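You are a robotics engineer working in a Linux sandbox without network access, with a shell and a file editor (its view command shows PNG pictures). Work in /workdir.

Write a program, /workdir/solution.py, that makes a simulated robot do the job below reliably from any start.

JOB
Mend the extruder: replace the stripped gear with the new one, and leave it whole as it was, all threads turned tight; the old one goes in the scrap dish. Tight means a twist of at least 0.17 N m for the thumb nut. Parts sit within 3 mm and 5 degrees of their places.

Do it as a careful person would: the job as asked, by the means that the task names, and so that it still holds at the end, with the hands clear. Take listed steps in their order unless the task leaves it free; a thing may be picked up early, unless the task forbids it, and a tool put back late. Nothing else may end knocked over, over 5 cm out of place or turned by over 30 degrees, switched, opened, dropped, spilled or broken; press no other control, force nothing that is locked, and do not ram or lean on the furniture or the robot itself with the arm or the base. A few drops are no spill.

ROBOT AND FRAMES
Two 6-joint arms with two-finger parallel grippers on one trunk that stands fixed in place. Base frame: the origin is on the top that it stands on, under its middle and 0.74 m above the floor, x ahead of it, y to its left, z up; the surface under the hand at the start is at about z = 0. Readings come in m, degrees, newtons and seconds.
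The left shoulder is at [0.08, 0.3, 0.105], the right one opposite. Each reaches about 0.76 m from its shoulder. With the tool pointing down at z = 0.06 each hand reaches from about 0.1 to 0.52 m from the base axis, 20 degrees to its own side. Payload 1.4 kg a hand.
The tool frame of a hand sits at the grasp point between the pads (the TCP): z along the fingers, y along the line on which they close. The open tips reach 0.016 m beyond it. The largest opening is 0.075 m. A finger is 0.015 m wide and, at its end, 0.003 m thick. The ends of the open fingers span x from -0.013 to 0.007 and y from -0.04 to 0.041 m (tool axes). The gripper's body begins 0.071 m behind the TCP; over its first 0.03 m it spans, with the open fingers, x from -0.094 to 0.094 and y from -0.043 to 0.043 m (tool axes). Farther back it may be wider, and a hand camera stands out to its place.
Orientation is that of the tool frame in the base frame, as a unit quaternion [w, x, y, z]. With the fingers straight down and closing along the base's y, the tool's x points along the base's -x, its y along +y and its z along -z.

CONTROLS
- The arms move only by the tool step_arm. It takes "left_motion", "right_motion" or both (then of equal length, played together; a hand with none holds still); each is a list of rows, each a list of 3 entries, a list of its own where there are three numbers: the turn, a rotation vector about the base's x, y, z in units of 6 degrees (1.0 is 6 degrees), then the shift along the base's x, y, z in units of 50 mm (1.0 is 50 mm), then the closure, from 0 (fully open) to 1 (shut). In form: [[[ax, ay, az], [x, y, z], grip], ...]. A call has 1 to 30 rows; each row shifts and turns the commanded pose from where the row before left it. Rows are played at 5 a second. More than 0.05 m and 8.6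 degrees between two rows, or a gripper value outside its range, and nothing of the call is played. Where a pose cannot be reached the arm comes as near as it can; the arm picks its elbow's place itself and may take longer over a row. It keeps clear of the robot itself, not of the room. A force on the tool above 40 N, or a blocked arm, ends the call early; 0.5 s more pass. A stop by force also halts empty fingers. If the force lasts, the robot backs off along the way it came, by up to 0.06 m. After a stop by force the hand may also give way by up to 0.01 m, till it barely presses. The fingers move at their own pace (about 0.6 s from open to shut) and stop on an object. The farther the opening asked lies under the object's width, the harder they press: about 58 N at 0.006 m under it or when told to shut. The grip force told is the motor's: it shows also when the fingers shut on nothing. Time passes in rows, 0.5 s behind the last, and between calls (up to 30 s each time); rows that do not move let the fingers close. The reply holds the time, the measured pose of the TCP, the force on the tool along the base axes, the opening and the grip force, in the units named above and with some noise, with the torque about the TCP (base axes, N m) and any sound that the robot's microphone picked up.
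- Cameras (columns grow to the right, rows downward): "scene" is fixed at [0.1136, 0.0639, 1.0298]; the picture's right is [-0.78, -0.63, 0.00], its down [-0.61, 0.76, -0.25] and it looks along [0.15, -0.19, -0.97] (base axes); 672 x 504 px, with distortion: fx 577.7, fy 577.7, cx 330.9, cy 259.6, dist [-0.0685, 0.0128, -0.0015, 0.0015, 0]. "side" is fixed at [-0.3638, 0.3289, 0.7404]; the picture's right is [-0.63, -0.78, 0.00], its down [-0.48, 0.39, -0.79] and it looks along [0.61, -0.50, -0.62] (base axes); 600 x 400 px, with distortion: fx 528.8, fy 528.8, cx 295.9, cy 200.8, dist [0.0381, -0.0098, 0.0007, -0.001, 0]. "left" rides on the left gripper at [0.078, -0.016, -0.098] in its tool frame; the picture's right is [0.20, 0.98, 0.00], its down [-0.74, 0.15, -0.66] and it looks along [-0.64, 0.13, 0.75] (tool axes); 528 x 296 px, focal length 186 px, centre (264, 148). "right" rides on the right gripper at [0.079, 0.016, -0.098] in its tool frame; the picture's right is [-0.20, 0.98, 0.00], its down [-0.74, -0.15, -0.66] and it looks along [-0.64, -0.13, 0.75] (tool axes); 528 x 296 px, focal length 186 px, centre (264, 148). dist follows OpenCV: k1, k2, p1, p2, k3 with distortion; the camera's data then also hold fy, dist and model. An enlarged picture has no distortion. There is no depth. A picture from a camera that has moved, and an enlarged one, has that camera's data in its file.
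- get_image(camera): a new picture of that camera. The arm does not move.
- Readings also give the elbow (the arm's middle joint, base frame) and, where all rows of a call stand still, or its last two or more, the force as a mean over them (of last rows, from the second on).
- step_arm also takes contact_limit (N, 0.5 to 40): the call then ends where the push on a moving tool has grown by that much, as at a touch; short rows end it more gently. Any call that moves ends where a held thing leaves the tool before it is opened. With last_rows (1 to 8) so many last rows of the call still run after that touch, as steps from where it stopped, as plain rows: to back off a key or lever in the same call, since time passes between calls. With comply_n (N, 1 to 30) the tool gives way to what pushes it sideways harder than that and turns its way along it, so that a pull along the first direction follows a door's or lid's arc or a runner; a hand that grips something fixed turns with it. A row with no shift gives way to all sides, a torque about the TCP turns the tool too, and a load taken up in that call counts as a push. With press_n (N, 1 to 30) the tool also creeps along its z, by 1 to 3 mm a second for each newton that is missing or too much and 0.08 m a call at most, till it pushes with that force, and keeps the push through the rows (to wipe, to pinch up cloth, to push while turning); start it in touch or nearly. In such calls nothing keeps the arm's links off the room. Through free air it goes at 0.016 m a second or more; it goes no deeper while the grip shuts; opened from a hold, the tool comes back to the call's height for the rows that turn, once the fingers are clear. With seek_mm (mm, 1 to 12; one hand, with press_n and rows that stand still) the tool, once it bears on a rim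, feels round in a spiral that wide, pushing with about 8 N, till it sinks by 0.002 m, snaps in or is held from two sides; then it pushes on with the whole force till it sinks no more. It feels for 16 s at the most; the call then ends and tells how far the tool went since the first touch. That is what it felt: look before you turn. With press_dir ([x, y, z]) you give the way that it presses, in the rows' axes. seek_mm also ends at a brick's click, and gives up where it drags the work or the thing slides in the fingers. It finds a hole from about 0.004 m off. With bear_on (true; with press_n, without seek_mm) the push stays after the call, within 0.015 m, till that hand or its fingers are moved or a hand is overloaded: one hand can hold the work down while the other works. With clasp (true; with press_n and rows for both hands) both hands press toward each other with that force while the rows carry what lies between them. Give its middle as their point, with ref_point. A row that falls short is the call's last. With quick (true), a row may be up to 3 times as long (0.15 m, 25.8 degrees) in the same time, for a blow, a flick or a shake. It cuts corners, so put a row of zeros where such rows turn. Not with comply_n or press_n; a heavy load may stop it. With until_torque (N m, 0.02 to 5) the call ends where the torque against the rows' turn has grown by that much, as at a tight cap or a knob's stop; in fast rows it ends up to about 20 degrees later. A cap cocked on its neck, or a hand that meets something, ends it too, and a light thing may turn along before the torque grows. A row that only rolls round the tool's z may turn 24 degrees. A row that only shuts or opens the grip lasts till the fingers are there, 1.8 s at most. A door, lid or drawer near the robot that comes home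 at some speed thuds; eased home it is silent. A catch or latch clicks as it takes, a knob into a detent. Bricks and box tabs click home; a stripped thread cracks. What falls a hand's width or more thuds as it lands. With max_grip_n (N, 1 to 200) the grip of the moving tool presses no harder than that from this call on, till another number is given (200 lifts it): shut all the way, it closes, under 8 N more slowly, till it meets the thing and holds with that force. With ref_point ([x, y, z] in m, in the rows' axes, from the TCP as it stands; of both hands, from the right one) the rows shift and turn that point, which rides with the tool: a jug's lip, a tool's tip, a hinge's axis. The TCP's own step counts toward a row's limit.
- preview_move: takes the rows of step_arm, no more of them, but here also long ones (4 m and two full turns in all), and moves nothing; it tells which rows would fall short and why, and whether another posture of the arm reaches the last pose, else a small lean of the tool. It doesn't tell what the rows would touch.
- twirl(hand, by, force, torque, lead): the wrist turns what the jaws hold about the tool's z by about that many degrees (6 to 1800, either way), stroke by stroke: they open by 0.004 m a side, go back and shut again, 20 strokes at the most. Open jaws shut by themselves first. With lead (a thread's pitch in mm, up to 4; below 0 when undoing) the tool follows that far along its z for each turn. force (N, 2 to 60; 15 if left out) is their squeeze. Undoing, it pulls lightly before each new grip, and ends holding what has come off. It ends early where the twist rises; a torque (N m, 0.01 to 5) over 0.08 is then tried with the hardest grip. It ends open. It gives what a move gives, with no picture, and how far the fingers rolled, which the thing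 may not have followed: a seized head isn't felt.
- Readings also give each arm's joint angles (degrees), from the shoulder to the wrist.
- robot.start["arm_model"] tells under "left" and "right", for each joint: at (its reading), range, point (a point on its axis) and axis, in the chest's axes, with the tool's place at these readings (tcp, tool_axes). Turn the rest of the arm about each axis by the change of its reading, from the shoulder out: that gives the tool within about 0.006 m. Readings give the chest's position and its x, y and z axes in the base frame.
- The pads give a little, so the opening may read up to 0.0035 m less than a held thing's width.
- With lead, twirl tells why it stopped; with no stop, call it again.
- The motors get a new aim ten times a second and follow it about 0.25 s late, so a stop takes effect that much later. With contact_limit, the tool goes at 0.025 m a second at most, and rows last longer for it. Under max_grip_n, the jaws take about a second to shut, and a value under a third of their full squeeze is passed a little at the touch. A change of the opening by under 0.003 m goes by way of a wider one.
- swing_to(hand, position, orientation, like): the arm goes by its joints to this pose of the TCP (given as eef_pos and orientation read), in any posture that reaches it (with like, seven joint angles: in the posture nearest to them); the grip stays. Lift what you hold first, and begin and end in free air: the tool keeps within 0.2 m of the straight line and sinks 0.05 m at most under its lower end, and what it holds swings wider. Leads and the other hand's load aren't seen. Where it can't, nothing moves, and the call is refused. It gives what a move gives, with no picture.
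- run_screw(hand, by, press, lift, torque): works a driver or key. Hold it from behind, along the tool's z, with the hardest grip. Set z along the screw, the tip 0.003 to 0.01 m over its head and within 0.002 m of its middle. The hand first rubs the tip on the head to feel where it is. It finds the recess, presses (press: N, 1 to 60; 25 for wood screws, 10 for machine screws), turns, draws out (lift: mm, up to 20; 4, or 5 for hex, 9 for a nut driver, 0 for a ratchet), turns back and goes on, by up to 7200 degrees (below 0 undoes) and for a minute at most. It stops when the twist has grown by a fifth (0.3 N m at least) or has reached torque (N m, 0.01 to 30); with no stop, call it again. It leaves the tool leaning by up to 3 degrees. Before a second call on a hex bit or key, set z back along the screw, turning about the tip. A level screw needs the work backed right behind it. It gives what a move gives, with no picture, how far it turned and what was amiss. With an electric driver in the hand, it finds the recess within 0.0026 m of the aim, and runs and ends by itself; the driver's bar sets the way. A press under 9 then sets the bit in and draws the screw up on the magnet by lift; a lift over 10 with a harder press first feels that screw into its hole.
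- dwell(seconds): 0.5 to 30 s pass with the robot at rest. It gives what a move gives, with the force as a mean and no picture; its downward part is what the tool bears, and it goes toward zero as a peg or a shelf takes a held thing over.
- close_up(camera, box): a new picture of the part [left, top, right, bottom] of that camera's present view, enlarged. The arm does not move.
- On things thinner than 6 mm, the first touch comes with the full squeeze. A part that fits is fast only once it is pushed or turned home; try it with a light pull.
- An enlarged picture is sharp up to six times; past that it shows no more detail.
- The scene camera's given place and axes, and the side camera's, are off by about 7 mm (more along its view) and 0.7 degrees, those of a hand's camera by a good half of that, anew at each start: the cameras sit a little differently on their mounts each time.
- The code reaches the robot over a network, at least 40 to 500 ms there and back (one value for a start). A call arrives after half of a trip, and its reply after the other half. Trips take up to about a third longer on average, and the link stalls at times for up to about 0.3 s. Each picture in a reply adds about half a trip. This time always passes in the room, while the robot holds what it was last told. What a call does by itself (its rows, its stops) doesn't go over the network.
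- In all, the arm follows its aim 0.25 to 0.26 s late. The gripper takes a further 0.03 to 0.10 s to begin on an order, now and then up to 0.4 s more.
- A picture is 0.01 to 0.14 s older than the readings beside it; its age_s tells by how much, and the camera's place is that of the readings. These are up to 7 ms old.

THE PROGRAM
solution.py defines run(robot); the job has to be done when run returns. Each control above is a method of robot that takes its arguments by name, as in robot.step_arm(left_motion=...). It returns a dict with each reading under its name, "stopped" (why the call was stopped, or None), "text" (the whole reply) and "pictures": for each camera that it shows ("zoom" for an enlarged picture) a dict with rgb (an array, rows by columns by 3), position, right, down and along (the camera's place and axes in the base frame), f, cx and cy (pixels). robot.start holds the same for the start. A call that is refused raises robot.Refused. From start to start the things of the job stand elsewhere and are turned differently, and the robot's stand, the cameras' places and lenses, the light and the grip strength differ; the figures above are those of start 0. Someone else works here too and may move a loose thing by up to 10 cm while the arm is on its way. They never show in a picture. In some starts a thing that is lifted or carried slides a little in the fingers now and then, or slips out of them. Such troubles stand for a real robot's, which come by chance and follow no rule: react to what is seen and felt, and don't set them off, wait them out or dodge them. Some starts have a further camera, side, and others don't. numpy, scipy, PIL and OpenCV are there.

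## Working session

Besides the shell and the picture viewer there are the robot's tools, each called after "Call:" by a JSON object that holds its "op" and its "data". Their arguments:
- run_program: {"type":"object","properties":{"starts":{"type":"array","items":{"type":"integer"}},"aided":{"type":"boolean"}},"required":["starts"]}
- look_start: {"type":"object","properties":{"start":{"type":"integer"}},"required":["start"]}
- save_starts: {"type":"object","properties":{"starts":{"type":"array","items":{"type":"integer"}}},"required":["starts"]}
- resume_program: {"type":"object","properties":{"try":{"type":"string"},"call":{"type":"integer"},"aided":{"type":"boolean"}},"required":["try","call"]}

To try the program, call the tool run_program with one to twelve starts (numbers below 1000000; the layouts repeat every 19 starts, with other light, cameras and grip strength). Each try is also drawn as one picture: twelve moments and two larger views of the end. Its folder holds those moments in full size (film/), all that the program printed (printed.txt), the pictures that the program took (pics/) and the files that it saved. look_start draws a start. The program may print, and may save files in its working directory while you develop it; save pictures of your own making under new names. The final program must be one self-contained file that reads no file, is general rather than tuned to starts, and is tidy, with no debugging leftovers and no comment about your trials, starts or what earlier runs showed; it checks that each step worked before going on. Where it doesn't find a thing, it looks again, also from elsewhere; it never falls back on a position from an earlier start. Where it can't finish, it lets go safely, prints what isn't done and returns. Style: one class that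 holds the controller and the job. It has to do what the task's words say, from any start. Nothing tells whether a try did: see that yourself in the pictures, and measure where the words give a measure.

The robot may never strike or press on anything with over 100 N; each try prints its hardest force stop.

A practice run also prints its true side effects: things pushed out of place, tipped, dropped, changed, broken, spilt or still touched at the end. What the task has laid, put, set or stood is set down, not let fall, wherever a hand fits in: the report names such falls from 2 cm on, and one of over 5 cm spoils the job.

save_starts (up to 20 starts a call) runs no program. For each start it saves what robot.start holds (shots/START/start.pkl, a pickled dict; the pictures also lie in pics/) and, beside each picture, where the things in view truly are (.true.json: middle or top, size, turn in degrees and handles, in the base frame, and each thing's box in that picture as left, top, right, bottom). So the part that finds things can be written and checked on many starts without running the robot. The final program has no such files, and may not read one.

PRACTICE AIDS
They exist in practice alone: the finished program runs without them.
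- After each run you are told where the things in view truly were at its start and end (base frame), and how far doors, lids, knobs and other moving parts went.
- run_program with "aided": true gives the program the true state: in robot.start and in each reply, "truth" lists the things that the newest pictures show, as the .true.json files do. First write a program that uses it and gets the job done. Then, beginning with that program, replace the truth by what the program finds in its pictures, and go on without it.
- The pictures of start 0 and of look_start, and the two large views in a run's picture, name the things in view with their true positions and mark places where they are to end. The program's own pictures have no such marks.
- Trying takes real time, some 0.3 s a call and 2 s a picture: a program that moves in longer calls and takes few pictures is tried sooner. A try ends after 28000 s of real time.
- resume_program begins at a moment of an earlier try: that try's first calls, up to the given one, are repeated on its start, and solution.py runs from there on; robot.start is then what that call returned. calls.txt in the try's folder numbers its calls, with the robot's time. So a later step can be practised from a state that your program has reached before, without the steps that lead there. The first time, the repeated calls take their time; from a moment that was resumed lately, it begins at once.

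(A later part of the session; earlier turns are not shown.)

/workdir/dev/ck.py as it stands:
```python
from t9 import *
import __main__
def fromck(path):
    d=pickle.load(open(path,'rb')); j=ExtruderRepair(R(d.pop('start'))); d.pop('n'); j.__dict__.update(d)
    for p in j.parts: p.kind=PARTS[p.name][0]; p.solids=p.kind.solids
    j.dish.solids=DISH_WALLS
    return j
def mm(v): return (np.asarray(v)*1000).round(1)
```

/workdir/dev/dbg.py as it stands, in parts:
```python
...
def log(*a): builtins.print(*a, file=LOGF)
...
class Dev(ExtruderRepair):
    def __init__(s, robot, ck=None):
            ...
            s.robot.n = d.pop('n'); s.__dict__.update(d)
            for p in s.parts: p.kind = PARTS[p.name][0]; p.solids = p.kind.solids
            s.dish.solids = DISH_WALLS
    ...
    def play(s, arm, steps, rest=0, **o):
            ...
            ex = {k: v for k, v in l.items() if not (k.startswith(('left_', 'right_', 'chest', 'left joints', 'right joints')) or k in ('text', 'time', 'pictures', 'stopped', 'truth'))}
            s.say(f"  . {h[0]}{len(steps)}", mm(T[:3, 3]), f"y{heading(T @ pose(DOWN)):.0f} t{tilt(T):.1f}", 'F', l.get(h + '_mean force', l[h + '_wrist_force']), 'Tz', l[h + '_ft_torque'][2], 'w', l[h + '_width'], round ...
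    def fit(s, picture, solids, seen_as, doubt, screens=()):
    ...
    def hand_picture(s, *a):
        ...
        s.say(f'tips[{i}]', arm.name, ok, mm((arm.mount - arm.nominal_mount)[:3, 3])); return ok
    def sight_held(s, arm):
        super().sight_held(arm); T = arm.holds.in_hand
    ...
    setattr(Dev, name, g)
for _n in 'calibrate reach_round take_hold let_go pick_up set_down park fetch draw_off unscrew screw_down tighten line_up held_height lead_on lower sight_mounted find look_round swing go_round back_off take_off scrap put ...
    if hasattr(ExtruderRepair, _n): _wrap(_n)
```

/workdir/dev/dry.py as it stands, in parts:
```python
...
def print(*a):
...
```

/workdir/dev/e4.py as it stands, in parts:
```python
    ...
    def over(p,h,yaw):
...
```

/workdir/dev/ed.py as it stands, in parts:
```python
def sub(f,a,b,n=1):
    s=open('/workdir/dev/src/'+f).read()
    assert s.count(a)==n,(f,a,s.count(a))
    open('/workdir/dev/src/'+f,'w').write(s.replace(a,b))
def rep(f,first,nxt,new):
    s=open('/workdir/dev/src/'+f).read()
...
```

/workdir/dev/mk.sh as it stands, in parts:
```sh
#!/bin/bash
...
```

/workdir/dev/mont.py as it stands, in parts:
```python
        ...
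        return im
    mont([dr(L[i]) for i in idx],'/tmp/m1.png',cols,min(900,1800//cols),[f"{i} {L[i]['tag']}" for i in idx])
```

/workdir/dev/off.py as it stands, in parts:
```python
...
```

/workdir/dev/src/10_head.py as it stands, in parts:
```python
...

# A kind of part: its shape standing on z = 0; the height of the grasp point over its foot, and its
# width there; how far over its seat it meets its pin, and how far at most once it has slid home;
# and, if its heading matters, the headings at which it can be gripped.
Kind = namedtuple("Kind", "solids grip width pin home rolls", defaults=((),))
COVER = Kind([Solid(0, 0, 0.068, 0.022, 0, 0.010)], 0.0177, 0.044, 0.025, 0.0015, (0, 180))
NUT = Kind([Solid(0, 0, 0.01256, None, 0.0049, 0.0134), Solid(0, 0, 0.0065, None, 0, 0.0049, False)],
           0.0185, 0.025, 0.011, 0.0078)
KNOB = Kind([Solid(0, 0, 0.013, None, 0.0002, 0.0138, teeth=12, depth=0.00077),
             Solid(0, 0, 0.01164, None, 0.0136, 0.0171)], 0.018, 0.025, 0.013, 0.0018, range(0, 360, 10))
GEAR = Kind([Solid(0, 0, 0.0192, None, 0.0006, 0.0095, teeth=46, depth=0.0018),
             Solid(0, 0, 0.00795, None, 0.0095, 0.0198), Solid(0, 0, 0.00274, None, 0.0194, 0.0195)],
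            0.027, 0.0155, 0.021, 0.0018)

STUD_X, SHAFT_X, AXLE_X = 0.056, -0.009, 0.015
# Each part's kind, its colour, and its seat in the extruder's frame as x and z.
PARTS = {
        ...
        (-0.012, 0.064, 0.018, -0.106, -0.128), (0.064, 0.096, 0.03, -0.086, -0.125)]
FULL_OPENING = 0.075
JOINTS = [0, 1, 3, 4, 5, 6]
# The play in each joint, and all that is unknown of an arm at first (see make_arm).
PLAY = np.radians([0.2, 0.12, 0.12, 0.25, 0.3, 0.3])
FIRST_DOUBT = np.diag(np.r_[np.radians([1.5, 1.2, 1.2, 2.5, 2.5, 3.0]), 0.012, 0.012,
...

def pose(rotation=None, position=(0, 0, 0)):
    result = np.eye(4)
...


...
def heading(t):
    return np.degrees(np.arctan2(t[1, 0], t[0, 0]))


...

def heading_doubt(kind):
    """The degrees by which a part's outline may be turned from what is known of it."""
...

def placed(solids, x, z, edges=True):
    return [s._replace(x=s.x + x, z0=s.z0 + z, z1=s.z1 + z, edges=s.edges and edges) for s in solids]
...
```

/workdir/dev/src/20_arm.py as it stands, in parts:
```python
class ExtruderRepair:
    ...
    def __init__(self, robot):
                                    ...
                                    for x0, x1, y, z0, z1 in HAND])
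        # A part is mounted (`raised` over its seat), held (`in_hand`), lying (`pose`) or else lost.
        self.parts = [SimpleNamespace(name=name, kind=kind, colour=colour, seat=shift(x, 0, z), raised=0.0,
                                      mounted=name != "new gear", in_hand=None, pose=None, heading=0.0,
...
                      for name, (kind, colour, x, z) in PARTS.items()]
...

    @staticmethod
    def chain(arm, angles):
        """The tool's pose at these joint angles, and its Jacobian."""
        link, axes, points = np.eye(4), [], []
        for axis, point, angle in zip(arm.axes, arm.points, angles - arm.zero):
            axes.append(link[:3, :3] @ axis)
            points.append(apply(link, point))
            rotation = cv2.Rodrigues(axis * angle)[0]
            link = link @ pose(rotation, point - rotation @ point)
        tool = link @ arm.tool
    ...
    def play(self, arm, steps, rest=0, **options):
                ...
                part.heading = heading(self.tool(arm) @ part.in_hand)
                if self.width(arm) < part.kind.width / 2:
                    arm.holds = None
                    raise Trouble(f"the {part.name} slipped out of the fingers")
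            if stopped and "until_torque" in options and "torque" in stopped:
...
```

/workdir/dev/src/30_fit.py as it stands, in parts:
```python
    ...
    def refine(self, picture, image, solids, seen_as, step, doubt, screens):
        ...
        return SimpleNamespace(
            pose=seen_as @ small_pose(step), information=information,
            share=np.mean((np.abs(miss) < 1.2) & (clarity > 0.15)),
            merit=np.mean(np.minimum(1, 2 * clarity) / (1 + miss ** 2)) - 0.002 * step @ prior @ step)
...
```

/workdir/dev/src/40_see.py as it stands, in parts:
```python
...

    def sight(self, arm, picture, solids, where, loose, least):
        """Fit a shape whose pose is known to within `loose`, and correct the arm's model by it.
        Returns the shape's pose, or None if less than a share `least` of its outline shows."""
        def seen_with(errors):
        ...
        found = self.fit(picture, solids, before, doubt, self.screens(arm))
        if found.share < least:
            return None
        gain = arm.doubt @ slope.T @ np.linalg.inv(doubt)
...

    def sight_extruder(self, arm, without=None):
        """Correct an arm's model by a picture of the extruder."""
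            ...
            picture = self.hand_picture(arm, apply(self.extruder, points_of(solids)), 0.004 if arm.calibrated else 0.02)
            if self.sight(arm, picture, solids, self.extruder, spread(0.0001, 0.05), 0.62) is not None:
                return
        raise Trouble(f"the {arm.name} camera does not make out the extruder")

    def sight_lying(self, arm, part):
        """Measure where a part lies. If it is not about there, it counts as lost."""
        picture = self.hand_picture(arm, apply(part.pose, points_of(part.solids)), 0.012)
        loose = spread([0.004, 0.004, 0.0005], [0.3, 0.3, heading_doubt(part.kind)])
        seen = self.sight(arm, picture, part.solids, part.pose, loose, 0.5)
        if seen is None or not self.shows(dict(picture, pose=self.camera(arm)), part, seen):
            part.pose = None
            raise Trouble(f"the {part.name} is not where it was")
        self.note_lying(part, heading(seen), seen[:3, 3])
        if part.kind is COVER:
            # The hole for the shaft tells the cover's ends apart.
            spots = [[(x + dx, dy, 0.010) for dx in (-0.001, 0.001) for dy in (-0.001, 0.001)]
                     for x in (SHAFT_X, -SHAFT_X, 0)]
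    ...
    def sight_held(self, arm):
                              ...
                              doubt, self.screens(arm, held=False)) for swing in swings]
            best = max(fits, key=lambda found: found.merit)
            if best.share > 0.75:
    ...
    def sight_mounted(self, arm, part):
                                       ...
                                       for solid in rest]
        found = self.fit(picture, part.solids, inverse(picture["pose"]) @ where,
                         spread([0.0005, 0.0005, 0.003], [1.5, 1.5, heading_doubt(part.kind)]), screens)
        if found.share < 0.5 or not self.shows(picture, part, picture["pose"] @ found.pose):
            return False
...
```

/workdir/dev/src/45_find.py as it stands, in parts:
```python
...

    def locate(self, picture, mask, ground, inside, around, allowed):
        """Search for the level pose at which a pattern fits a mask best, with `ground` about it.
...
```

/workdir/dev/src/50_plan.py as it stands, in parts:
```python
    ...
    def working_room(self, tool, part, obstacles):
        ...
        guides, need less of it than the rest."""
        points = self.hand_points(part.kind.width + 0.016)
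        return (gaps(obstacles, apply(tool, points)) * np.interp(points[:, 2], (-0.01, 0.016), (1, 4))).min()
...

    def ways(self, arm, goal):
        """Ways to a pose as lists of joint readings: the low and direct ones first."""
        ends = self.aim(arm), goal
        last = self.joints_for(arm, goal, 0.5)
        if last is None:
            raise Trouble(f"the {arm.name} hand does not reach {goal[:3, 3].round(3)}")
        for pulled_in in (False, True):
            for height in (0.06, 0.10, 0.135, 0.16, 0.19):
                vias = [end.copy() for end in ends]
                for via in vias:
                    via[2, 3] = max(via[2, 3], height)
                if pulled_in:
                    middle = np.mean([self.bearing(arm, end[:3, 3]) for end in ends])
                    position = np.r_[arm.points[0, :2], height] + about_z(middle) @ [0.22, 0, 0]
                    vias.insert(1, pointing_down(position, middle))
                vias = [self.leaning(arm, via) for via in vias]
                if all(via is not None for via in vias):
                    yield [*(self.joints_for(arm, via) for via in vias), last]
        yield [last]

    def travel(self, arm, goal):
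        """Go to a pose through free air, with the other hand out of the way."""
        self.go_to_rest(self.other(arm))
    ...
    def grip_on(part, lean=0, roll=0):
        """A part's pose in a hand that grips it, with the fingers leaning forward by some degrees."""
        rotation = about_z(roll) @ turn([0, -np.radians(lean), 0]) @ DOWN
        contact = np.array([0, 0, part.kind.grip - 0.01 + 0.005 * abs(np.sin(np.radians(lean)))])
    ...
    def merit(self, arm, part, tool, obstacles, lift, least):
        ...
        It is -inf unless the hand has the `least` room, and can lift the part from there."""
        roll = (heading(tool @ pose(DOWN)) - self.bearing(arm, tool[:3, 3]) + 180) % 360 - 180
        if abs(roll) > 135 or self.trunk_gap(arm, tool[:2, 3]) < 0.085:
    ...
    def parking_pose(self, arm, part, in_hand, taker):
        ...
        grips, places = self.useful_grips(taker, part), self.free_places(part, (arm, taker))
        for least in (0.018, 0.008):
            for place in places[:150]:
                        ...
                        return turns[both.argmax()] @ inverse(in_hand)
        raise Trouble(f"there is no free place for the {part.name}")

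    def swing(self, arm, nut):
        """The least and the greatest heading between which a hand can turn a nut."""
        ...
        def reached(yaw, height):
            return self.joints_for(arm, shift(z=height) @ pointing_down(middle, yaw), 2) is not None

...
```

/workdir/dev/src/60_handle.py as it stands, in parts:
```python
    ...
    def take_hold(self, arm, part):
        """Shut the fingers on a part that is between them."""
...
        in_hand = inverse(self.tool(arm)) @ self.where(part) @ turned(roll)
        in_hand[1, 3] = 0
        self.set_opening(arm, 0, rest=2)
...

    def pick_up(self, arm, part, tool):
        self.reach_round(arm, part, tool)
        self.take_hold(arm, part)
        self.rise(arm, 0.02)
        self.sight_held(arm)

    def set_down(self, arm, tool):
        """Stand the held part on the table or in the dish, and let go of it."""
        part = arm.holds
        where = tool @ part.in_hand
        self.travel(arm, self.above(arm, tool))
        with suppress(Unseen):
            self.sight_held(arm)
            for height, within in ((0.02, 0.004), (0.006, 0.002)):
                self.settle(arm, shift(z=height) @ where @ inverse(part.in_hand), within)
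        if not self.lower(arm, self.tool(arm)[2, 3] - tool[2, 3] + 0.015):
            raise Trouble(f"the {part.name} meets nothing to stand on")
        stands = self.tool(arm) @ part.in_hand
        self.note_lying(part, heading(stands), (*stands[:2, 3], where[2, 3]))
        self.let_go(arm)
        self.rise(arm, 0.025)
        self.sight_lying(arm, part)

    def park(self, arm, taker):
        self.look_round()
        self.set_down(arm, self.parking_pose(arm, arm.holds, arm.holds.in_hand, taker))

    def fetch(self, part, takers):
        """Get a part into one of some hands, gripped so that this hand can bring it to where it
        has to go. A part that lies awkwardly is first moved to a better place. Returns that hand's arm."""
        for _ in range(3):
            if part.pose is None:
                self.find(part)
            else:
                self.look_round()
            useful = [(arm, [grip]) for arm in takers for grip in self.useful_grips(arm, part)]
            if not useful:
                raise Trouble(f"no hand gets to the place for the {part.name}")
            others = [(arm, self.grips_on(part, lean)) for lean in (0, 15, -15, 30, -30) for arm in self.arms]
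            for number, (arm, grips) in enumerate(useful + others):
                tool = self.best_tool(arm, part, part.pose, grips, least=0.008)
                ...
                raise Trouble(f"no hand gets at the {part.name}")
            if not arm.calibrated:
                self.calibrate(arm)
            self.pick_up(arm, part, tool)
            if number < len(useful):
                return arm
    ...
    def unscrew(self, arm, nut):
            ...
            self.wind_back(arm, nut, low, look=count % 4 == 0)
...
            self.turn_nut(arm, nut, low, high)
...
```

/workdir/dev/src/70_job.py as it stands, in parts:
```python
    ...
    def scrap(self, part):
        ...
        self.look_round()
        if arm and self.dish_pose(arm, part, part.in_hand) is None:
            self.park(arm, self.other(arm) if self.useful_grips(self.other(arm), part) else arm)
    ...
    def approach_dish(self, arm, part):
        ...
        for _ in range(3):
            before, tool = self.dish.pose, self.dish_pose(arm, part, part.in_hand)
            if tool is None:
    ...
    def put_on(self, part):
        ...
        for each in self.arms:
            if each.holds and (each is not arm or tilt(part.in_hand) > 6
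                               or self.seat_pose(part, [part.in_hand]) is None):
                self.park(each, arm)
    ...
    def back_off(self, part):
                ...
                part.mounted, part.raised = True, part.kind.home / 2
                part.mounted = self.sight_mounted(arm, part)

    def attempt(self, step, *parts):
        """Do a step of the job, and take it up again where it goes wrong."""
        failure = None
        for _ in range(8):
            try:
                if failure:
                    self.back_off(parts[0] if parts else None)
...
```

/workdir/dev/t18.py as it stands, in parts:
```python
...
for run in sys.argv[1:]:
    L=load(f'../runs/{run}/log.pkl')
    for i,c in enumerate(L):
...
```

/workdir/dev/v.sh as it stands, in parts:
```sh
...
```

```bash
cd /workdir/dev; grep -A14 'put_on first' ../runs/018_start16/log.txt | head -16 | grep 'fit\|locate' | cut -c1-100; grep -A14 'put_on first' ../runs/018_start0/log.txt | head -16 | grep 'fit\|locate' | cut -c1-100; python3 - <<'E'
from mont import *
import re
def first(run):
    t=open(f'../runs/{run}/log.txt').read(); t=t[t.index('put_on first'):]; return [int(x) for x in re.findall(r'fit\[(\d+)\]',t)[:4]]
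ims=[];lab=[]
for run in ('018_start16','018_start0'):
    L=load(f'../runs/{run}/log.pkl'); ii=first(run)
    for i in (ii[0],ii[3]): ims.append(L[i]['rgb'][:,:,::-1].copy()); lab.append(f'{run} {i}')
L=load('../runs/017_start16/log.pkl')
for c in L[-3:-1]: ims.append(c['rgb'][:,:,::-1].copy()); lab.append(c['tag'])
mont(ims,'/tmp/m1.png',2,560,lab)
from off import *
d,T=start(0); print({k:v['size'] for k,v in T.items() if 'size' in v})
E
```

```text
#403 618s      locate[100] 0.90 (array([351.6, 401.4]), -12)
#405 628s       fit[101] n2 sh0.93 e174 [ 4.9 -0.8 -6.3] [0.7 0.7 0. ] 0.2s
#409 632s       fit[102] n2 sh0.94 e180 [-0.1  0.9 -2.7] [ 0.4  0.2 -0. ] 0.2s
#358 597s       fit[89] n2 sh0.97 e180 [ 0.5  0.5 -2.2] [ 0.2  0.6 -0. ] 0.2s
#360 599s       fit[90] n2 sh0.97 e184 [-0.3 -1.3 -0.5] [ 0.1  0.3 -0. ] 0.2s
#362 601s       fit[91] n2 sh0.98 e186 [-1.  -0.4 -0.6] [ 0.2  0.5 -0. ] 0.2s
{'new gear': [0.036, 0.036, 0.02], 'extruder cover': [0.136, 0.044, 0.01], 'thumb nut': [0.025, 0.025, 0.014], 'feed knob': [0.025, 0.025, 0.018], 'stripped gear': [0.036, 0.036, 0.02], 'scrap': [0.104, 0.084], 'scrap dish': [0.11, 0.09, 0.025], 'leaflet': [0.42, 0.193, 0.265], 'filament spool': [0.2, 0.2, 0.066], 'stock carton': [0.19, 0.14, 0.11]}
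```

View /tmp/m1.png

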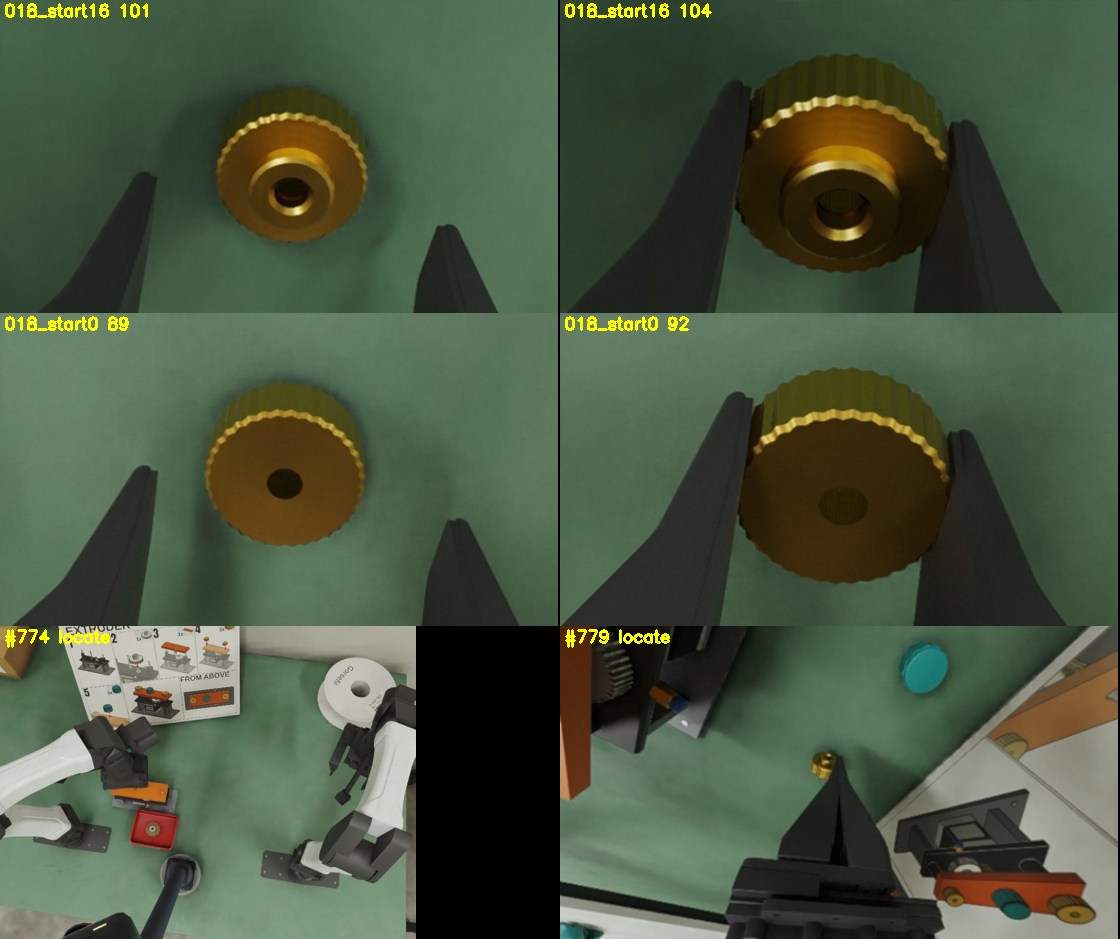

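```bash
cd /workdir/dev; python3 - <<'E'
from ed import *
rep(H,'# A kind of part:','STUD_X, SHAFT_X','''# A kind of part: its shape standing on z = 0; the height of the grasp point over its foot, and its
# width there; how far over its seat it meets its pin, and how far at most once it has slid home;
# the tilts at which it may come to rest after a fall; and, if its heading matters, the headings
# at which it can be gripped.
Kind = namedtuple("Kind", "solids grip width pin home rests rolls")
COVER = Kind([Solid(0, 0, 0.068, 0.022, 0, 0.010)], 0.0177, 0.044, 0.025, 0.0015, (), (0, 180))
NUT = Kind([Solid(0, 0, 0.01256, None, 0.0049, 0.0134), Solid(0, 0, 0.0065, None, 0, 0.0049)],
           0.021, 0.025, 0.011, 0.0078, (39, 90, 180), ())
KNOB = Kind([Solid(0, 0, 0.013, None, 0.0002, 0.0138, teeth=12, depth=0.00077),
             Solid(0, 0, 0.01164, None, 0.0136, 0.0171)], 0.018, 0.025, 0.013, 0.0018, (90, 180), range(0, 360, 10))
GEAR = Kind([Solid(0, 0, 0.0192, None, 0.0006, 0.0095, teeth=46, depth=0.0018),
             Solid(0, 0, 0.00795, None, 0.0095, 0.0198), Solid(0, 0, 0.00274, None, 0.0194, 0.0195)],
            0.027, 0.0155, 0.021, 0.0018, (90, 136, 180), ())

''')
sub(H,'''FULL_OPENING = 0.075
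''','''FULL_OPENING = 0.075
# How far the fingers can lean back and forward before the hand comes too near the table.
LEANS = -32, 43
''')
sub(H,'''def pose(rotation=None''','''def about_y(degrees):
    return turn([0, np.radians(degrees), 0])


def pose(rotation=None''')
sub(H,"return np.degrees(np.arctan2(t[1, 0], t[0, 0]))","return np.degrees(np.arctan2(-t[0, 1], t[1, 1]))")
rep(H,'def heading_doubt(','def placed(','''def moved_about(point, step, t):
    """A pose after a shift and a turn about a point, in the outer frame's axes."""
    return shift(*point) @ small_pose(step) @ shift(*-point) @ t


def doubt_about(point, doubt, t, kind):
    """The doubt of a part's pose in its own frame, from that of its motion about a point.
    Where its teeth stand is in doubt as well."""
    slope, teeth = rates_of(lambda step: moved_about(point, step, t), 6), kind.solids[0].teeth
    return slope @ doubt @ slope.T + spread(0, [0, 0, 150 / teeth if teeth else 0])


def swung(in_hand, degrees):
    """A part's pose in the hand after it has swung between the pads."""
    return moved_about(PAD, np.radians([0, 0, 0, 0, degrees, 0]), in_hand)


def excess_lean(in_hand):
    """By how much more than they can the fingers would have to lean to stand a part upright."""
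    lean = np.degrees(np.arctan2(-in_hand[0, 2], -in_hand[2, 2]))
    return lean - np.clip(lean, *LEANS)


def righted(in_hand):
    return swung(in_hand, -excess_lean(in_hand))


def girth(part):
    """How wide a part is where it is gripped; one that has fallen is gripped by its rim."""
    rim = part.solids[0]
    return 2 * rim.a - rim.depth if part.fell else part.kind.width


''')
sub(A,'''        # A part is mounted (`raised` over its seat), held (`in_hand`), lying (`pose`) or else lost.
''','''        # A part is mounted (`raised` over its seat), held (`in_hand`), lying (`pose`) or else lost.
        # One that `fell` has not been seen upright since.
''')
sub(A,'''                                      solids=kind.solids, pattern=pattern(kind.solids[0], 0.008 if kind is GEAR else 0))''','''                                      fell=False, solids=kind.solids,
                                      pattern=pattern(kind.solids[0], 0.008 if kind is GEAR else 0))''')
sub(A,"                    arm.holds = None\n","                    arm.holds, part.fell = None, bool(part.kind.rests)\n")

rep(S,'    def sight_lying(','        if part.kind is COVER:','''    def sight_lying(self, arm, part):
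        """Measure where a part lies. If it is not about there, it counts as lost."""
        before = part.pose
        picture = self.hand_picture(arm, apply(before, points_of(part.solids)), 0.012)
        loose = doubt_about(before[:3, 3], spread([0.004, 0.004, 0.0005], [0.3, 0.3, 3]), before, part.kind)
        seen = self.sight(arm, picture, part.solids, before, loose, 0.5)
        if seen is None or not self.shows(dict(picture, pose=self.camera(arm)), part, seen):
            part.pose = None
            raise Trouble(f"the {part.name} is not where it was")
        part.heading = heading(seen)
        part.pose = pose(about_z(part.heading - heading(before)) @ before[:3, :3], seen[:3, 3])
''')
rep(S,'    def sight_held(','            best = max(fits','''    def sight_fallen(self, arm, part):
        """See which way up a part lies that has fallen."""
        corners = points_of(part.solids)
        middle = apply(part.pose, corners).mean(0)
        picture = self.hand_picture(arm, middle[None], 0.036)
        best, lean, where = -np.inf, None, None
        for rest in (0, *part.kind.rests):
            for yaw in part.heading + np.arange(0, 360, 30 if rest % 180 else 360):
                guess = pose(about_z(yaw) @ about_y(rest))
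                points = apply(guess, corners)
                guess[:3, 3] = *(middle - points.mean(0))[:2], self.floor_at(middle) - points[:, 2].min()
                doubt = doubt_about(middle, spread([0.005, 0.005, 0.002], [1, 1, 12]), guess, part.kind)
                found = self.fit(picture, part.solids, inverse(picture["pose"]) @ guess, doubt, self.screens(arm))
                if found.share > 0.55 and found.count * (found.merit - 0.4) > best:
                    best, lean, where = found.count * (found.merit - 0.4), rest, picture["pose"] @ found.pose
        if where is None or not self.shows(picture, part, where):
            part.pose = None
            raise Trouble(f"the {part.name} is not made out where it fell")
        part.fell, part.heading = lean != 0, heading(where)
        part.pose = pose(about_z(part.heading) @ about_y(lean), where[:3, 3])

    def sight_held(self, arm):
        """Measure how the hand holds its part, which may have slid and swung between the pads."""
        part, fits = arm.holds, []
        points = apply(self.tool(arm) @ part.in_hand, points_of(part.solids))
        for scale, swings in ((1, [0]), (3, [0, -20, 20, -40, 40])):
            picture = self.hand_picture(arm, points, 0.006 * scale)
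            loose = spread([0.002 * scale, 0.0004, 0.002 * scale], [0.4, 2.5 * scale, 0.4])
            for guess in (swung(part.in_hand, swing) for swing in swings):
                fits.append(self.fit(picture, part.solids, inverse(arm.mount) @ guess,
                                     doubt_about(PAD, loose, guess, part.kind), self.screens(arm, held=False)))
''')
sub(S,'''        found = self.fit(picture, part.solids, inverse(picture["pose"]) @ where,
                         spread([0.0005, 0.0005, 0.003], [1.5, 1.5, heading_doubt(part.kind)]), screens)
''','''        doubt = doubt_about(where[:3, 3], spread([0.0005, 0.0005, 0.003], [1.5, 1.5, 0.3]), where, part.kind)
        found = self.fit(picture, part.solids, inverse(picture["pose"]) @ where, doubt, screens)
''')
s=open('src/'+S).read(); s=s.replace("corners = points_of(part.solids)\n        middle = apply(part.pose, corners)","shape = points_of(part.solids)\n        middle = apply(part.pose, shape)").replace("apply(guess, corners)","apply(guess, shape)"); open('src/'+S,'w').write(s)
sub(F,"information=information,\n","information=information, count=len(places),\n")
s=open('src/'+D).read(); s=s.replace("swung","change"); open('src/'+D,'w').write(s)

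sub(P,"part.kind.width + 0.016","girth(part) + 0.016")
rep(P,'    def ways(','    def travel(','''    def ways(self, arm, goal):
        """Ways to a pose as lists of joint readings: the low and direct ones first, then those
        by a place near the arm's foot, at which the hand may do all its rolling."""
        ends = self.aim(arm), goal
        last = self.joints_for(arm, goal, 0.5)
        if last is None:
            raise Trouble(f"the {arm.name} hand does not reach {goal[:3, 3].round(3)}")
        middle, aside = np.mean([self.bearing(arm, end[:3, 3]) for end in ends]), self.bearing(arm, arm.rest[:3, 3])
        for hub in (None, middle, (middle + aside) / 2, aside):
            for height in (0.06, 0.10, 0.135, 0.16, 0.19):
                vias = [shift(z=max(height - end[2, 3], 0)) @ end for end in ends]
                if hub is not None:
                    vias.insert(1, pointing_down(np.r_[arm.points[0, :2], height] + about_z(hub) @ [0.22, 0, 0], hub))
                vias = [self.leaning(arm, via) for via in vias]
                if all(via is not None for via in vias):
                    first, *between, over = (self.joints_for(arm, via) for via in vias)
                    yield [first, *between, over, last]
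                    for angles in between:
                        yield [first, np.r_[angles[:5], first[5]], np.r_[angles[:5], over[5]], over, last]
        yield [last]

''')
sub(P,"turn([0, -np.radians(lean), 0]) @ DOWN","about_y(-lean) @ DOWN")
sub(P,"heading(tool @ pose(DOWN))","heading(tool)")
rep(P,'''        for least in (0.018, 0.008):''','''        raise Trouble(f"there is no free place''','''        for wanted in (0.017, 0.01, -np.inf):
            for place in places[:150]:
                turns = [place @ turned(yaw) for yaw in range(0, 360, 180 if part.kind is COVER else 20)]
                giving = [self.merit(arm, part, where @ inverse(in_hand), obstacles, 0.03, 0.008) for where in turns]
                for grip in grips if max(giving) > wanted else ():
                    taking = [self.merit(taker, part, where @ inverse(grip), takers_obstacles, 0.04, 0.008)
                              for where in turns]
                    both = np.minimum(giving, taking if part.kind.rolls else max(taking))
                    if both.max() > wanted:
                        return turns[both.argmax()] @ inverse(in_hand)
''')
sub(P,"pointing_down(middle, yaw), 2) is not None","pointing_down(middle, yaw), 3.5) is not None")
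sub(P,'''    def swing(self, arm, nut):''','''    def righting_grip(self, part):
        """An arm, and its tool's pose, for taking a fallen part by its rim in such a way that
        it can then be set down as nearly upright as may be."""
        rim, options = part.solids[0], []
        middle = apply(part.pose, (0, 0, (rim.z0 + rim.z1) / 2))
        middle[2] = max(middle[2], self.floor_at(middle) + 0.0105)
        for arm in self.arms:
            obstacles = self.obstacles(arm, part)
            for yaw in part.heading + np.arange(0, 360, 20 if tilt(part.pose) < 5 else 180):
                for lean in np.linspace(*LEANS, 6):
                    tool = pose(about_z(yaw) @ about_y(-lean) @ DOWN, middle) @ shift(*-PAD)
                    cost = abs(excess_lean(inverse(tool) @ part.pose)) + 10 * (not arm.calibrated)
                    options.append((cost - 500 * self.merit(arm, part, tool, obstacles, 0.03, 0.008), arm, tool))
        for cost, arm, tool in sorted(options, key=lambda option: option[0]):
            if cost < np.inf and self.gets_over(arm, tool):
                return arm, tool
        raise Trouble(f"no hand gets at the fallen {part.name}")

    def swing(self, arm, nut):''')

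s=open('src/'+N).read(); s=s.replace("part.kind.width","girth(part)"); open('src/'+N,'w').write(s)
sub(N,'''        roll = 0 if part.kind.rolls else heading(self.tool(arm) @ pose(DOWN)) - heading(self.where(part))
        in_hand = inverse(self.tool(arm)) @ self.where(part) @ turned(roll)
''','''        in_hand = inverse(self.tool(arm)) @ self.where(part)
''')
rep(N,'    def pick_up(','    def fetch(','''    def pick_up(self, arm, part, tool):
        if not arm.calibrated:
            self.calibrate(arm)
        self.reach_round(arm, part, tool)
        self.take_hold(arm, part)
        self.rise(arm, 0.02)
        self.sight_held(arm)

    def set_down(self, arm, tool):
        """Stand the held part on the table or in the dish, as upright as the hand can, and let go of it."""
        part = arm.holds
        where = tool @ righted(part.in_hand)
        self.travel(arm, self.above(arm, tool))
        with suppress(Unseen):
            self.sight_held(arm)
            tool = where @ inverse(righted(part.in_hand))
            tool[2, 3] += max(where[2, 3] - apply(tool @ part.in_hand, points_of(part.solids))[:, 2].min(), 0)
            for height, within in ((0.02, 0.004), (0.006, 0.002)):
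                self.settle(arm, shift(z=height) @ tool, within)
        if not self.lower(arm, self.tool(arm)[2, 3] - tool[2, 3] + 0.015):
            raise Trouble(f"the {part.name} meets nothing to stand on")
        stands = self.tool(arm) @ part.in_hand
        self.note_lying(part, heading(stands), (*stands[:2, 3], where[2, 3]))
        self.let_go(arm)
        part.fell |= bool(part.kind.rests) and abs(excess_lean(part.in_hand)) > 5
        self.rise(arm, 0.03)
        if part.fell:
            part.pose = None
            self.find(part)
        else:
            self.sight_lying(arm, part)

    def park(self, arm, taker):
        self.look_round()
        self.set_down(arm, self.parking_pose(arm, arm.holds, righted(arm.holds.in_hand), taker))

    def stand_up(self, arm, part, tool, taker):
        """Look at a fallen part from over a pose, and turn it toward upright as far as one regrip does."""
        if not arm.calibrated:
            self.calibrate(arm)
        arm.opening = FULL_OPENING
        self.travel(arm, self.above(arm, tool, least=0.035))
        self.spot(self.hand_picture(arm), part)
        if part.pose is not None:
            self.sight_fallen(arm, part)
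            if part.fell:
                arm, tool = self.righting_grip(part)
                self.pick_up(arm, part, tool)
                self.park(arm, taker)

''')
sub(N,'''        for _ in range(3):
            if part.pose is None:
                self.find(part)''','''        for _ in range(8):
            if part.pose is None:
                self.find(part)''')
sub(N,'''            if not arm.calibrated:
                self.calibrate(arm)
            self.pick_up(arm, part, tool)
            if number''','''            if part.fell:
                self.stand_up(arm, part, tool, useful[0][0])
                continue
            self.pick_up(arm, part, tool)
            if number''')
sub(N,"free = nut.raised > THREAD - 0.0004","free = nut.raised > THREAD - 0.0004 or count * (high - low) > 7 * 360")
sub(J,"(each is not arm or tilt(part.in_hand) > 6\n","(each is not arm or part.fell or tilt(part.in_hand) > 6\n")
sub(J,"                part.mounted = self.sight_mounted(arm, part)\n","                part.mounted = self.sight_mounted(arm, part)\n                part.fell &= not part.mounted\n")
sub(J,"if arm and self.dish_pose(arm, part, part.in_hand) is None:","if arm and self.dish_pose(arm, part, righted(part.in_hand)) is None:")
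sub(J,"self.dish.pose, self.dish_pose(arm, part, part.in_hand)","self.dish.pose, self.dish_pose(arm, part, righted(part.in_hand))")
E
sed -i 's/heading(T @ pose(DOWN))/heading(T)/; s/ back_off take_off/ stand_up sight_fallen back_off take_off/' dbg.py
sed -i 's/for p in s.parts: p.kind = PARTS\[p.name\]\[0\]; p.solids = p.kind.solids/for p in s.parts: p.kind = PARTS[p.name][0]; p.solids = p.kind.solids; p.__dict__.setdefault("fell", False)/' dbg.py
sed -i 's/p.solids=p.kind.solids/p.solids=p.kind.solids; p.__dict__.setdefault("fell",False)/' ck.py
for r in 018_start15 018_start17; do n=$(grep -n 'is not where' ../runs/$r/log.txt | head -1 | cut -d: -f1); ./v.sh $r $((n-9)) $((n+22)) 100; echo; done
```

```text
#233 pick_up left new gear [137. 101.2 27. ]
#233 reach_round left new gear [137. 101.2 27. ]
#233 go_round left [137. 101.2 52. ]
#234 . l15 [136.6 100.6 56.5] y-89 t0.2 F [-0.4,-0.1,0.33] Tz 0.03 w 0.0315 0 
#235 fit[56] n3 sh0.96 e334 [-1.1 1.3 0.3] [ 0.1 0.1 -3.3] 0.2s
#236 . l1 [137.5 102.7 46.9] y-93 t0.0 F [0.0,-0.2,0.95] Tz 0.02 w 0.0315 0 
#237 fit[57] n3 sh0.93 e322 [-1.2 -0.3 0. ] [ 0. 0.2 -0.3] 0.2s
#238 . l3 [134.7 101.6 27.5] y-94 t0.1 F [0.4,0.3,0.94] Tz 0.0 w 0.0315 0 
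#239 fit[58] n3 sh0.95 e279 [-0.4 0.4 0.3] [0. 0.1 0. ] 0.2s
>>> Trouble: the new gear is not where it was.
#239 back_off new gear
#240 . l1 [135.3 102.4 26.3] y-94 t0.1 F [0.0,-0.6,0.71] Tz -0.03 w 0.0315 0 
#241 . l0 [135.2 102.5 26.2] y-94 t0.1 F [0.3,-0.4,0.34] Tz 0.01 w 0.0315 0 
#242 . l2 [135.9 101.7 33.6] y-94 t0.1 F [-0.1,-0.2,-1.09] Tz 0.02 w 0.0315 0 
#242 put_on new gear
#242 fetch new gear 
#242 find new gear
#243 locate[59] 0.71 (array([135.7,100.3]),146)
#243 pick_up left new gear [135.7 100.3 27. ]
#243 reach_round left new gear [135.7 100.3 27. ]
#243 go_round left [135.7 100.3 52. ]
#244 . l10 [134.4 102.5 54.8] y-143 t0.1 F [0.3,-0.2,0.64] Tz 0.03 w 0.0315 0 
#245 fit[60] n3 sh0.95 e335 [0.4 0.7 0.7] [-0.1 -0. -0.2] 0.2s
#246 . l1 [135.8 100. 46.9] y-144 t0.1 F [0.1,0.0,0.99] Tz 0.03 w 0.0315 0 
#247 fit[61] n3 sh0.94 e319 [-0. 0.1 0.2] [-0. -0. 0.1] 0.2s
#248 . l2 [136.6 101.4 27.7] y-144 t0.2 F [-0.2,-0.0,0.83] Tz 0.01 w 0.0315 0 
#249 fit[62] n3 sh0.94 e281 [0.6 0.8 0.1] [ 0. -0.1 0.3] 0.2s
>>> Trouble: the new gear is not where it was.
#249 back_off new gear
#250 . l1 [136.5 101.4 27.6] y-144 t0.2 F [-0.5,-0.3,0.59] Tz 0.04 w 0.0315 0 
#251 . l0 [136.5 101.5 27.6] y-144 t0.2 F [-0.2,-0.2,0.58] Tz 0.02 w 0.0315 0 
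#252 . l2 [136.6 100.7 36.2] y-144 t0.2 F [-0.1,0.0,-0.85] Tz 0.02 w 0.0315 0 

#267 put_on cover
#267 fetch cover 
#267 look_round
#268 pick_up left cover [279.5 340.1 17.9]
#268 reach_round left cover [279.5 340.1 17.9]
#268 go_round left [279.5 340.1 42.9]
 TRUE extruder cover [202. 295. 5.] -149.0,t0
#269 . l14 [278.1 341.2 46.6] y30 t0.6 F [-0.2,0.1,0.57] Tz 0.02 w 0.0605 0 
#270 fit[67] n1 sh0.35 e202 [-0.9 1.2 -0. ] [0. 0.1 0.2] 0.3s
>>> Trouble: the cover is not where it was.
#270 back_off cover
#271 . l1 [277.7 340.8 45.4] y30 t0.6 F [-0.0,-0.1,0.86] Tz 0.04 w 0.0605 0 
#272 . l0 [277.1 340.2 44.4] y30 t0.6 F [0.9,0.5,0.43] Tz -0.02 w 0.0725 0 
#273 . l2 [278. 339.9 52.4] y30 t0.4 F [-0.1,0.2,-1.26] Tz 0.01 w 0.0725 0 
#273 put_on cover
#273 fetch cover 
#273 find cover
#274 locate[68] 0.57 (array([219.1,303.9]),-151)
#274 pick_up left cover [223.5 306.3 18.9]
#274 reach_round left cover [223.5 306.3 18.9]
#274 go_round left [223.5 306.3 38.9]
#275 . l7 [219.3 306.4 41.3] y29 t30.4 F [-0.3,-0.4,0.4] Tz -0.02 w 0.0605 0 
#276 fit[69] n1 sh1.00 e180 [6.2 0.7 1.3] [-0.1 -0.6 1. ] 0.1s
#277 . l1 [221.5 306. 39.6] y29 t30.1 F [-0.2,0.2,0.69] Tz -0.02 w 0.0605 0 
#278 . l1 [220.6 304.4 39.2] y29 t30.1 F [0.2,0.8,0.64] Tz -0.02 w 0.0605 0 
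#279 fit[70] n1 sh1.00 e180 [0.4 0.6 0.3] [-0.1 -0.3 -0.1] 0.1s
#280 . l2 [219.5 302.7 20.4] y30 t30.1 F [-0.2,0.2,0.63] Tz -0.01 w 0.0605 0 
#281 . l1 [219.8 302.6 19.6] y30 t30.2 F [-1.4,-0.0,0.55] Tz 0.01 w 0.0605 0 
#282 . l1 [219.8 303. 19.2] y30 t30.3 F [-1.4,-0.1,0.56] Tz -0.03 w 0.0605 0 
#283 fit[71] n1 sh1.00 e180 [ 1. -1. 0.7] [-0.2 -0.4 0.3] 0.1s
#283 take_hold left cover
 TRUE extruder cover [203. 295. 5.] -149.0,t0
```

```bash
cd /workdir/dev; cat > t20.py <<'E'
from t9 import *
from mont import *
L=load('../runs/018_start15/log.pkl'); ims=[]
for i in (57,58,59):
    c=L[i]; m=colours(c); ims+= [c['rgb'][:,:,::-1].copy(), (np.dstack([m['white'],m['table'],m['warm']])*255).astype(np.uint8)]
    if 'fitted' in c:
        pl=pixels(c,apply(c['fitted'],pattern(GEAR.solids[0],0.008)[0])); print(i,sample(m['white'],pl[None]).mean(), np.median(sample(c['rgb'].astype(np.float32),pl[None])[0],0), np.median(c['rgb'][m['table']>0],0))
mont(ims,'/tmp/m1.png',2,480)
E
python3 t20.py
```

```text
57 0.7635091 [144.41602 138.70312 131.70312] [106. 135. 116.]
58 0.17093913 [62.04248  62.291504 55.80713 ] [ 84. 109.  93.]
```

View /tmp/m1.png

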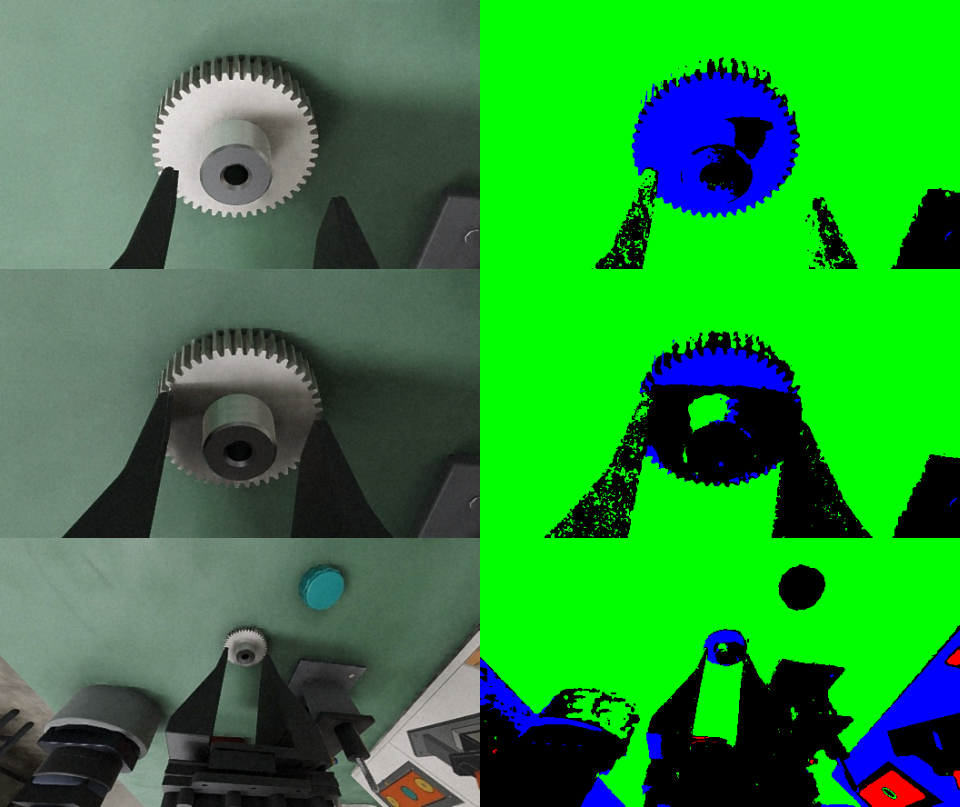

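```bash
cd /workdir/dev; python3 - <<'E'
from ed import *
sub(S,'''loose, least):
        """Fit a shape whose pose is known to within `loose`, and correct the arm's model by it.
        Returns the shape's pose, or None if less than a share `least` of its outline shows."""''','''loose, convinces):
        """Fit a shape whose pose is known to within `loose`, and correct the arm's model by it.
        Returns the shape's pose, or None unless the fit convinces."""''')
sub(S,"        if found.share < least:\n","        if not convinces(found):\n")
sub(S,'''            if self.sight(arm, picture, solids, self.extruder, spread(0.0001, 0.05), 0.62) is not None:
''','''            if self.sight(arm, picture, solids, self.extruder, spread(0.0001, 0.05),
                          lambda found: found.share > 0.62) is not None:
''')
sub(S,'''before, loose, 0.5)
        if seen is None or not self.shows(dict(picture, pose=self.camera(arm)), part, seen):''','''before, loose, lambda found: self.shows(picture, part, found))
        if seen is None:''')
sub(S,'''                if found.share > 0.55 and found.count * (found.merit - 0.4) > best:''','''                if self.shows(picture, part, found) and found.count * (found.merit - 0.4) > best:''')
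sub(S,"        if where is None or not self.shows(picture, part, where):\n","        if where is None:\n")
sub(S,'''        if found.share < 0.5 or not self.shows(picture, part, picture["pose"] @ found.pose):''','''        if not self.shows(picture, part, found):''')
rep(D,'''    @staticmethod
    def shows(''','    def locate(','')
sub(S,'''    def sight_extruder(''','''    @staticmethod
    def shows(picture, part, found):
        """Whether a fit is that of a part: by its outline alone, or else with the help of its colour."""
        if not 0.5 < found.share < 0.8:
            return found.share > 0.5
        places = pixels(picture, apply(found.pose, part.pattern[0]))
        return sample(colours(picture)[part.colour], places[None]).mean() > 0.3

    def sight_extruder(''')
E
cat > e7.py <<'E'
def run(robot):
    global excess_lean, righted
    j = Dev(robot, '/workdir/runs/018_start16/ck_153.pkl'); a = j.worker
    keep = excess_lean, righted
    def tumble(part, times):
        global excess_lean, righted
        def ex(h):
            lean = np.degrees(np.arctan2(h[0, 2], h[2, 2])); return lean - np.clip(lean, *LEANS)
        excess_lean = ex; righted = lambda h: swung(h, -ex(h)) @ pose(about_y(180), (0, 0, part.solids[0].z1 + 0.004))
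        try:
            for k in range(times):
                part.fell = True
                if k:
                    tool = j.best_tool(a, part, part.pose, j.grips_on(part)); a.opening = FULL_OPENING
                    j.travel(a, j.above(a, tool, least=0.035)); j.spot(j.hand_picture(a), part); j.sight_fallen(a, part); part.fell = True
                arm, tool = j.righting_grip(part); j.pick_up(arm, part, tool); j.park(arm, a)
        except Trouble as t: print('tumble', t); j.back_off(None)
        finally: excess_lean, righted = keep
    def restore(part):
        j.fetch(part, [a]); j.park(a, a)
    try:
        j.nuts[0].fell = True
        j.attempt(restore, j.nuts[0]); log('=== nut')
        tumble(j.knob, 2); log('=== tumbled'); j.attempt(restore, j.knob); log('=== knob')
        tumble(j.new_gear, 2); log('=== tumbled'); j.attempt(restore, j.new_gear); log('=== gear')
    except Exception:
        log(traceback.format_exc()); builtins.print(traceback.format_exc()[-700:])
E
./mk.sh e7.py; sed -n 150,156p ../runs/018_start16/calls.txt | cut -c1-100
```

```text
150 246.8 s step_arm
151 247.6 s step_arm
152 249.1 s step_arm
153 249.2 s close_up
154 255.1 s step_arm
155 255.1 s close_up
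156 256.9 s step_arm
```

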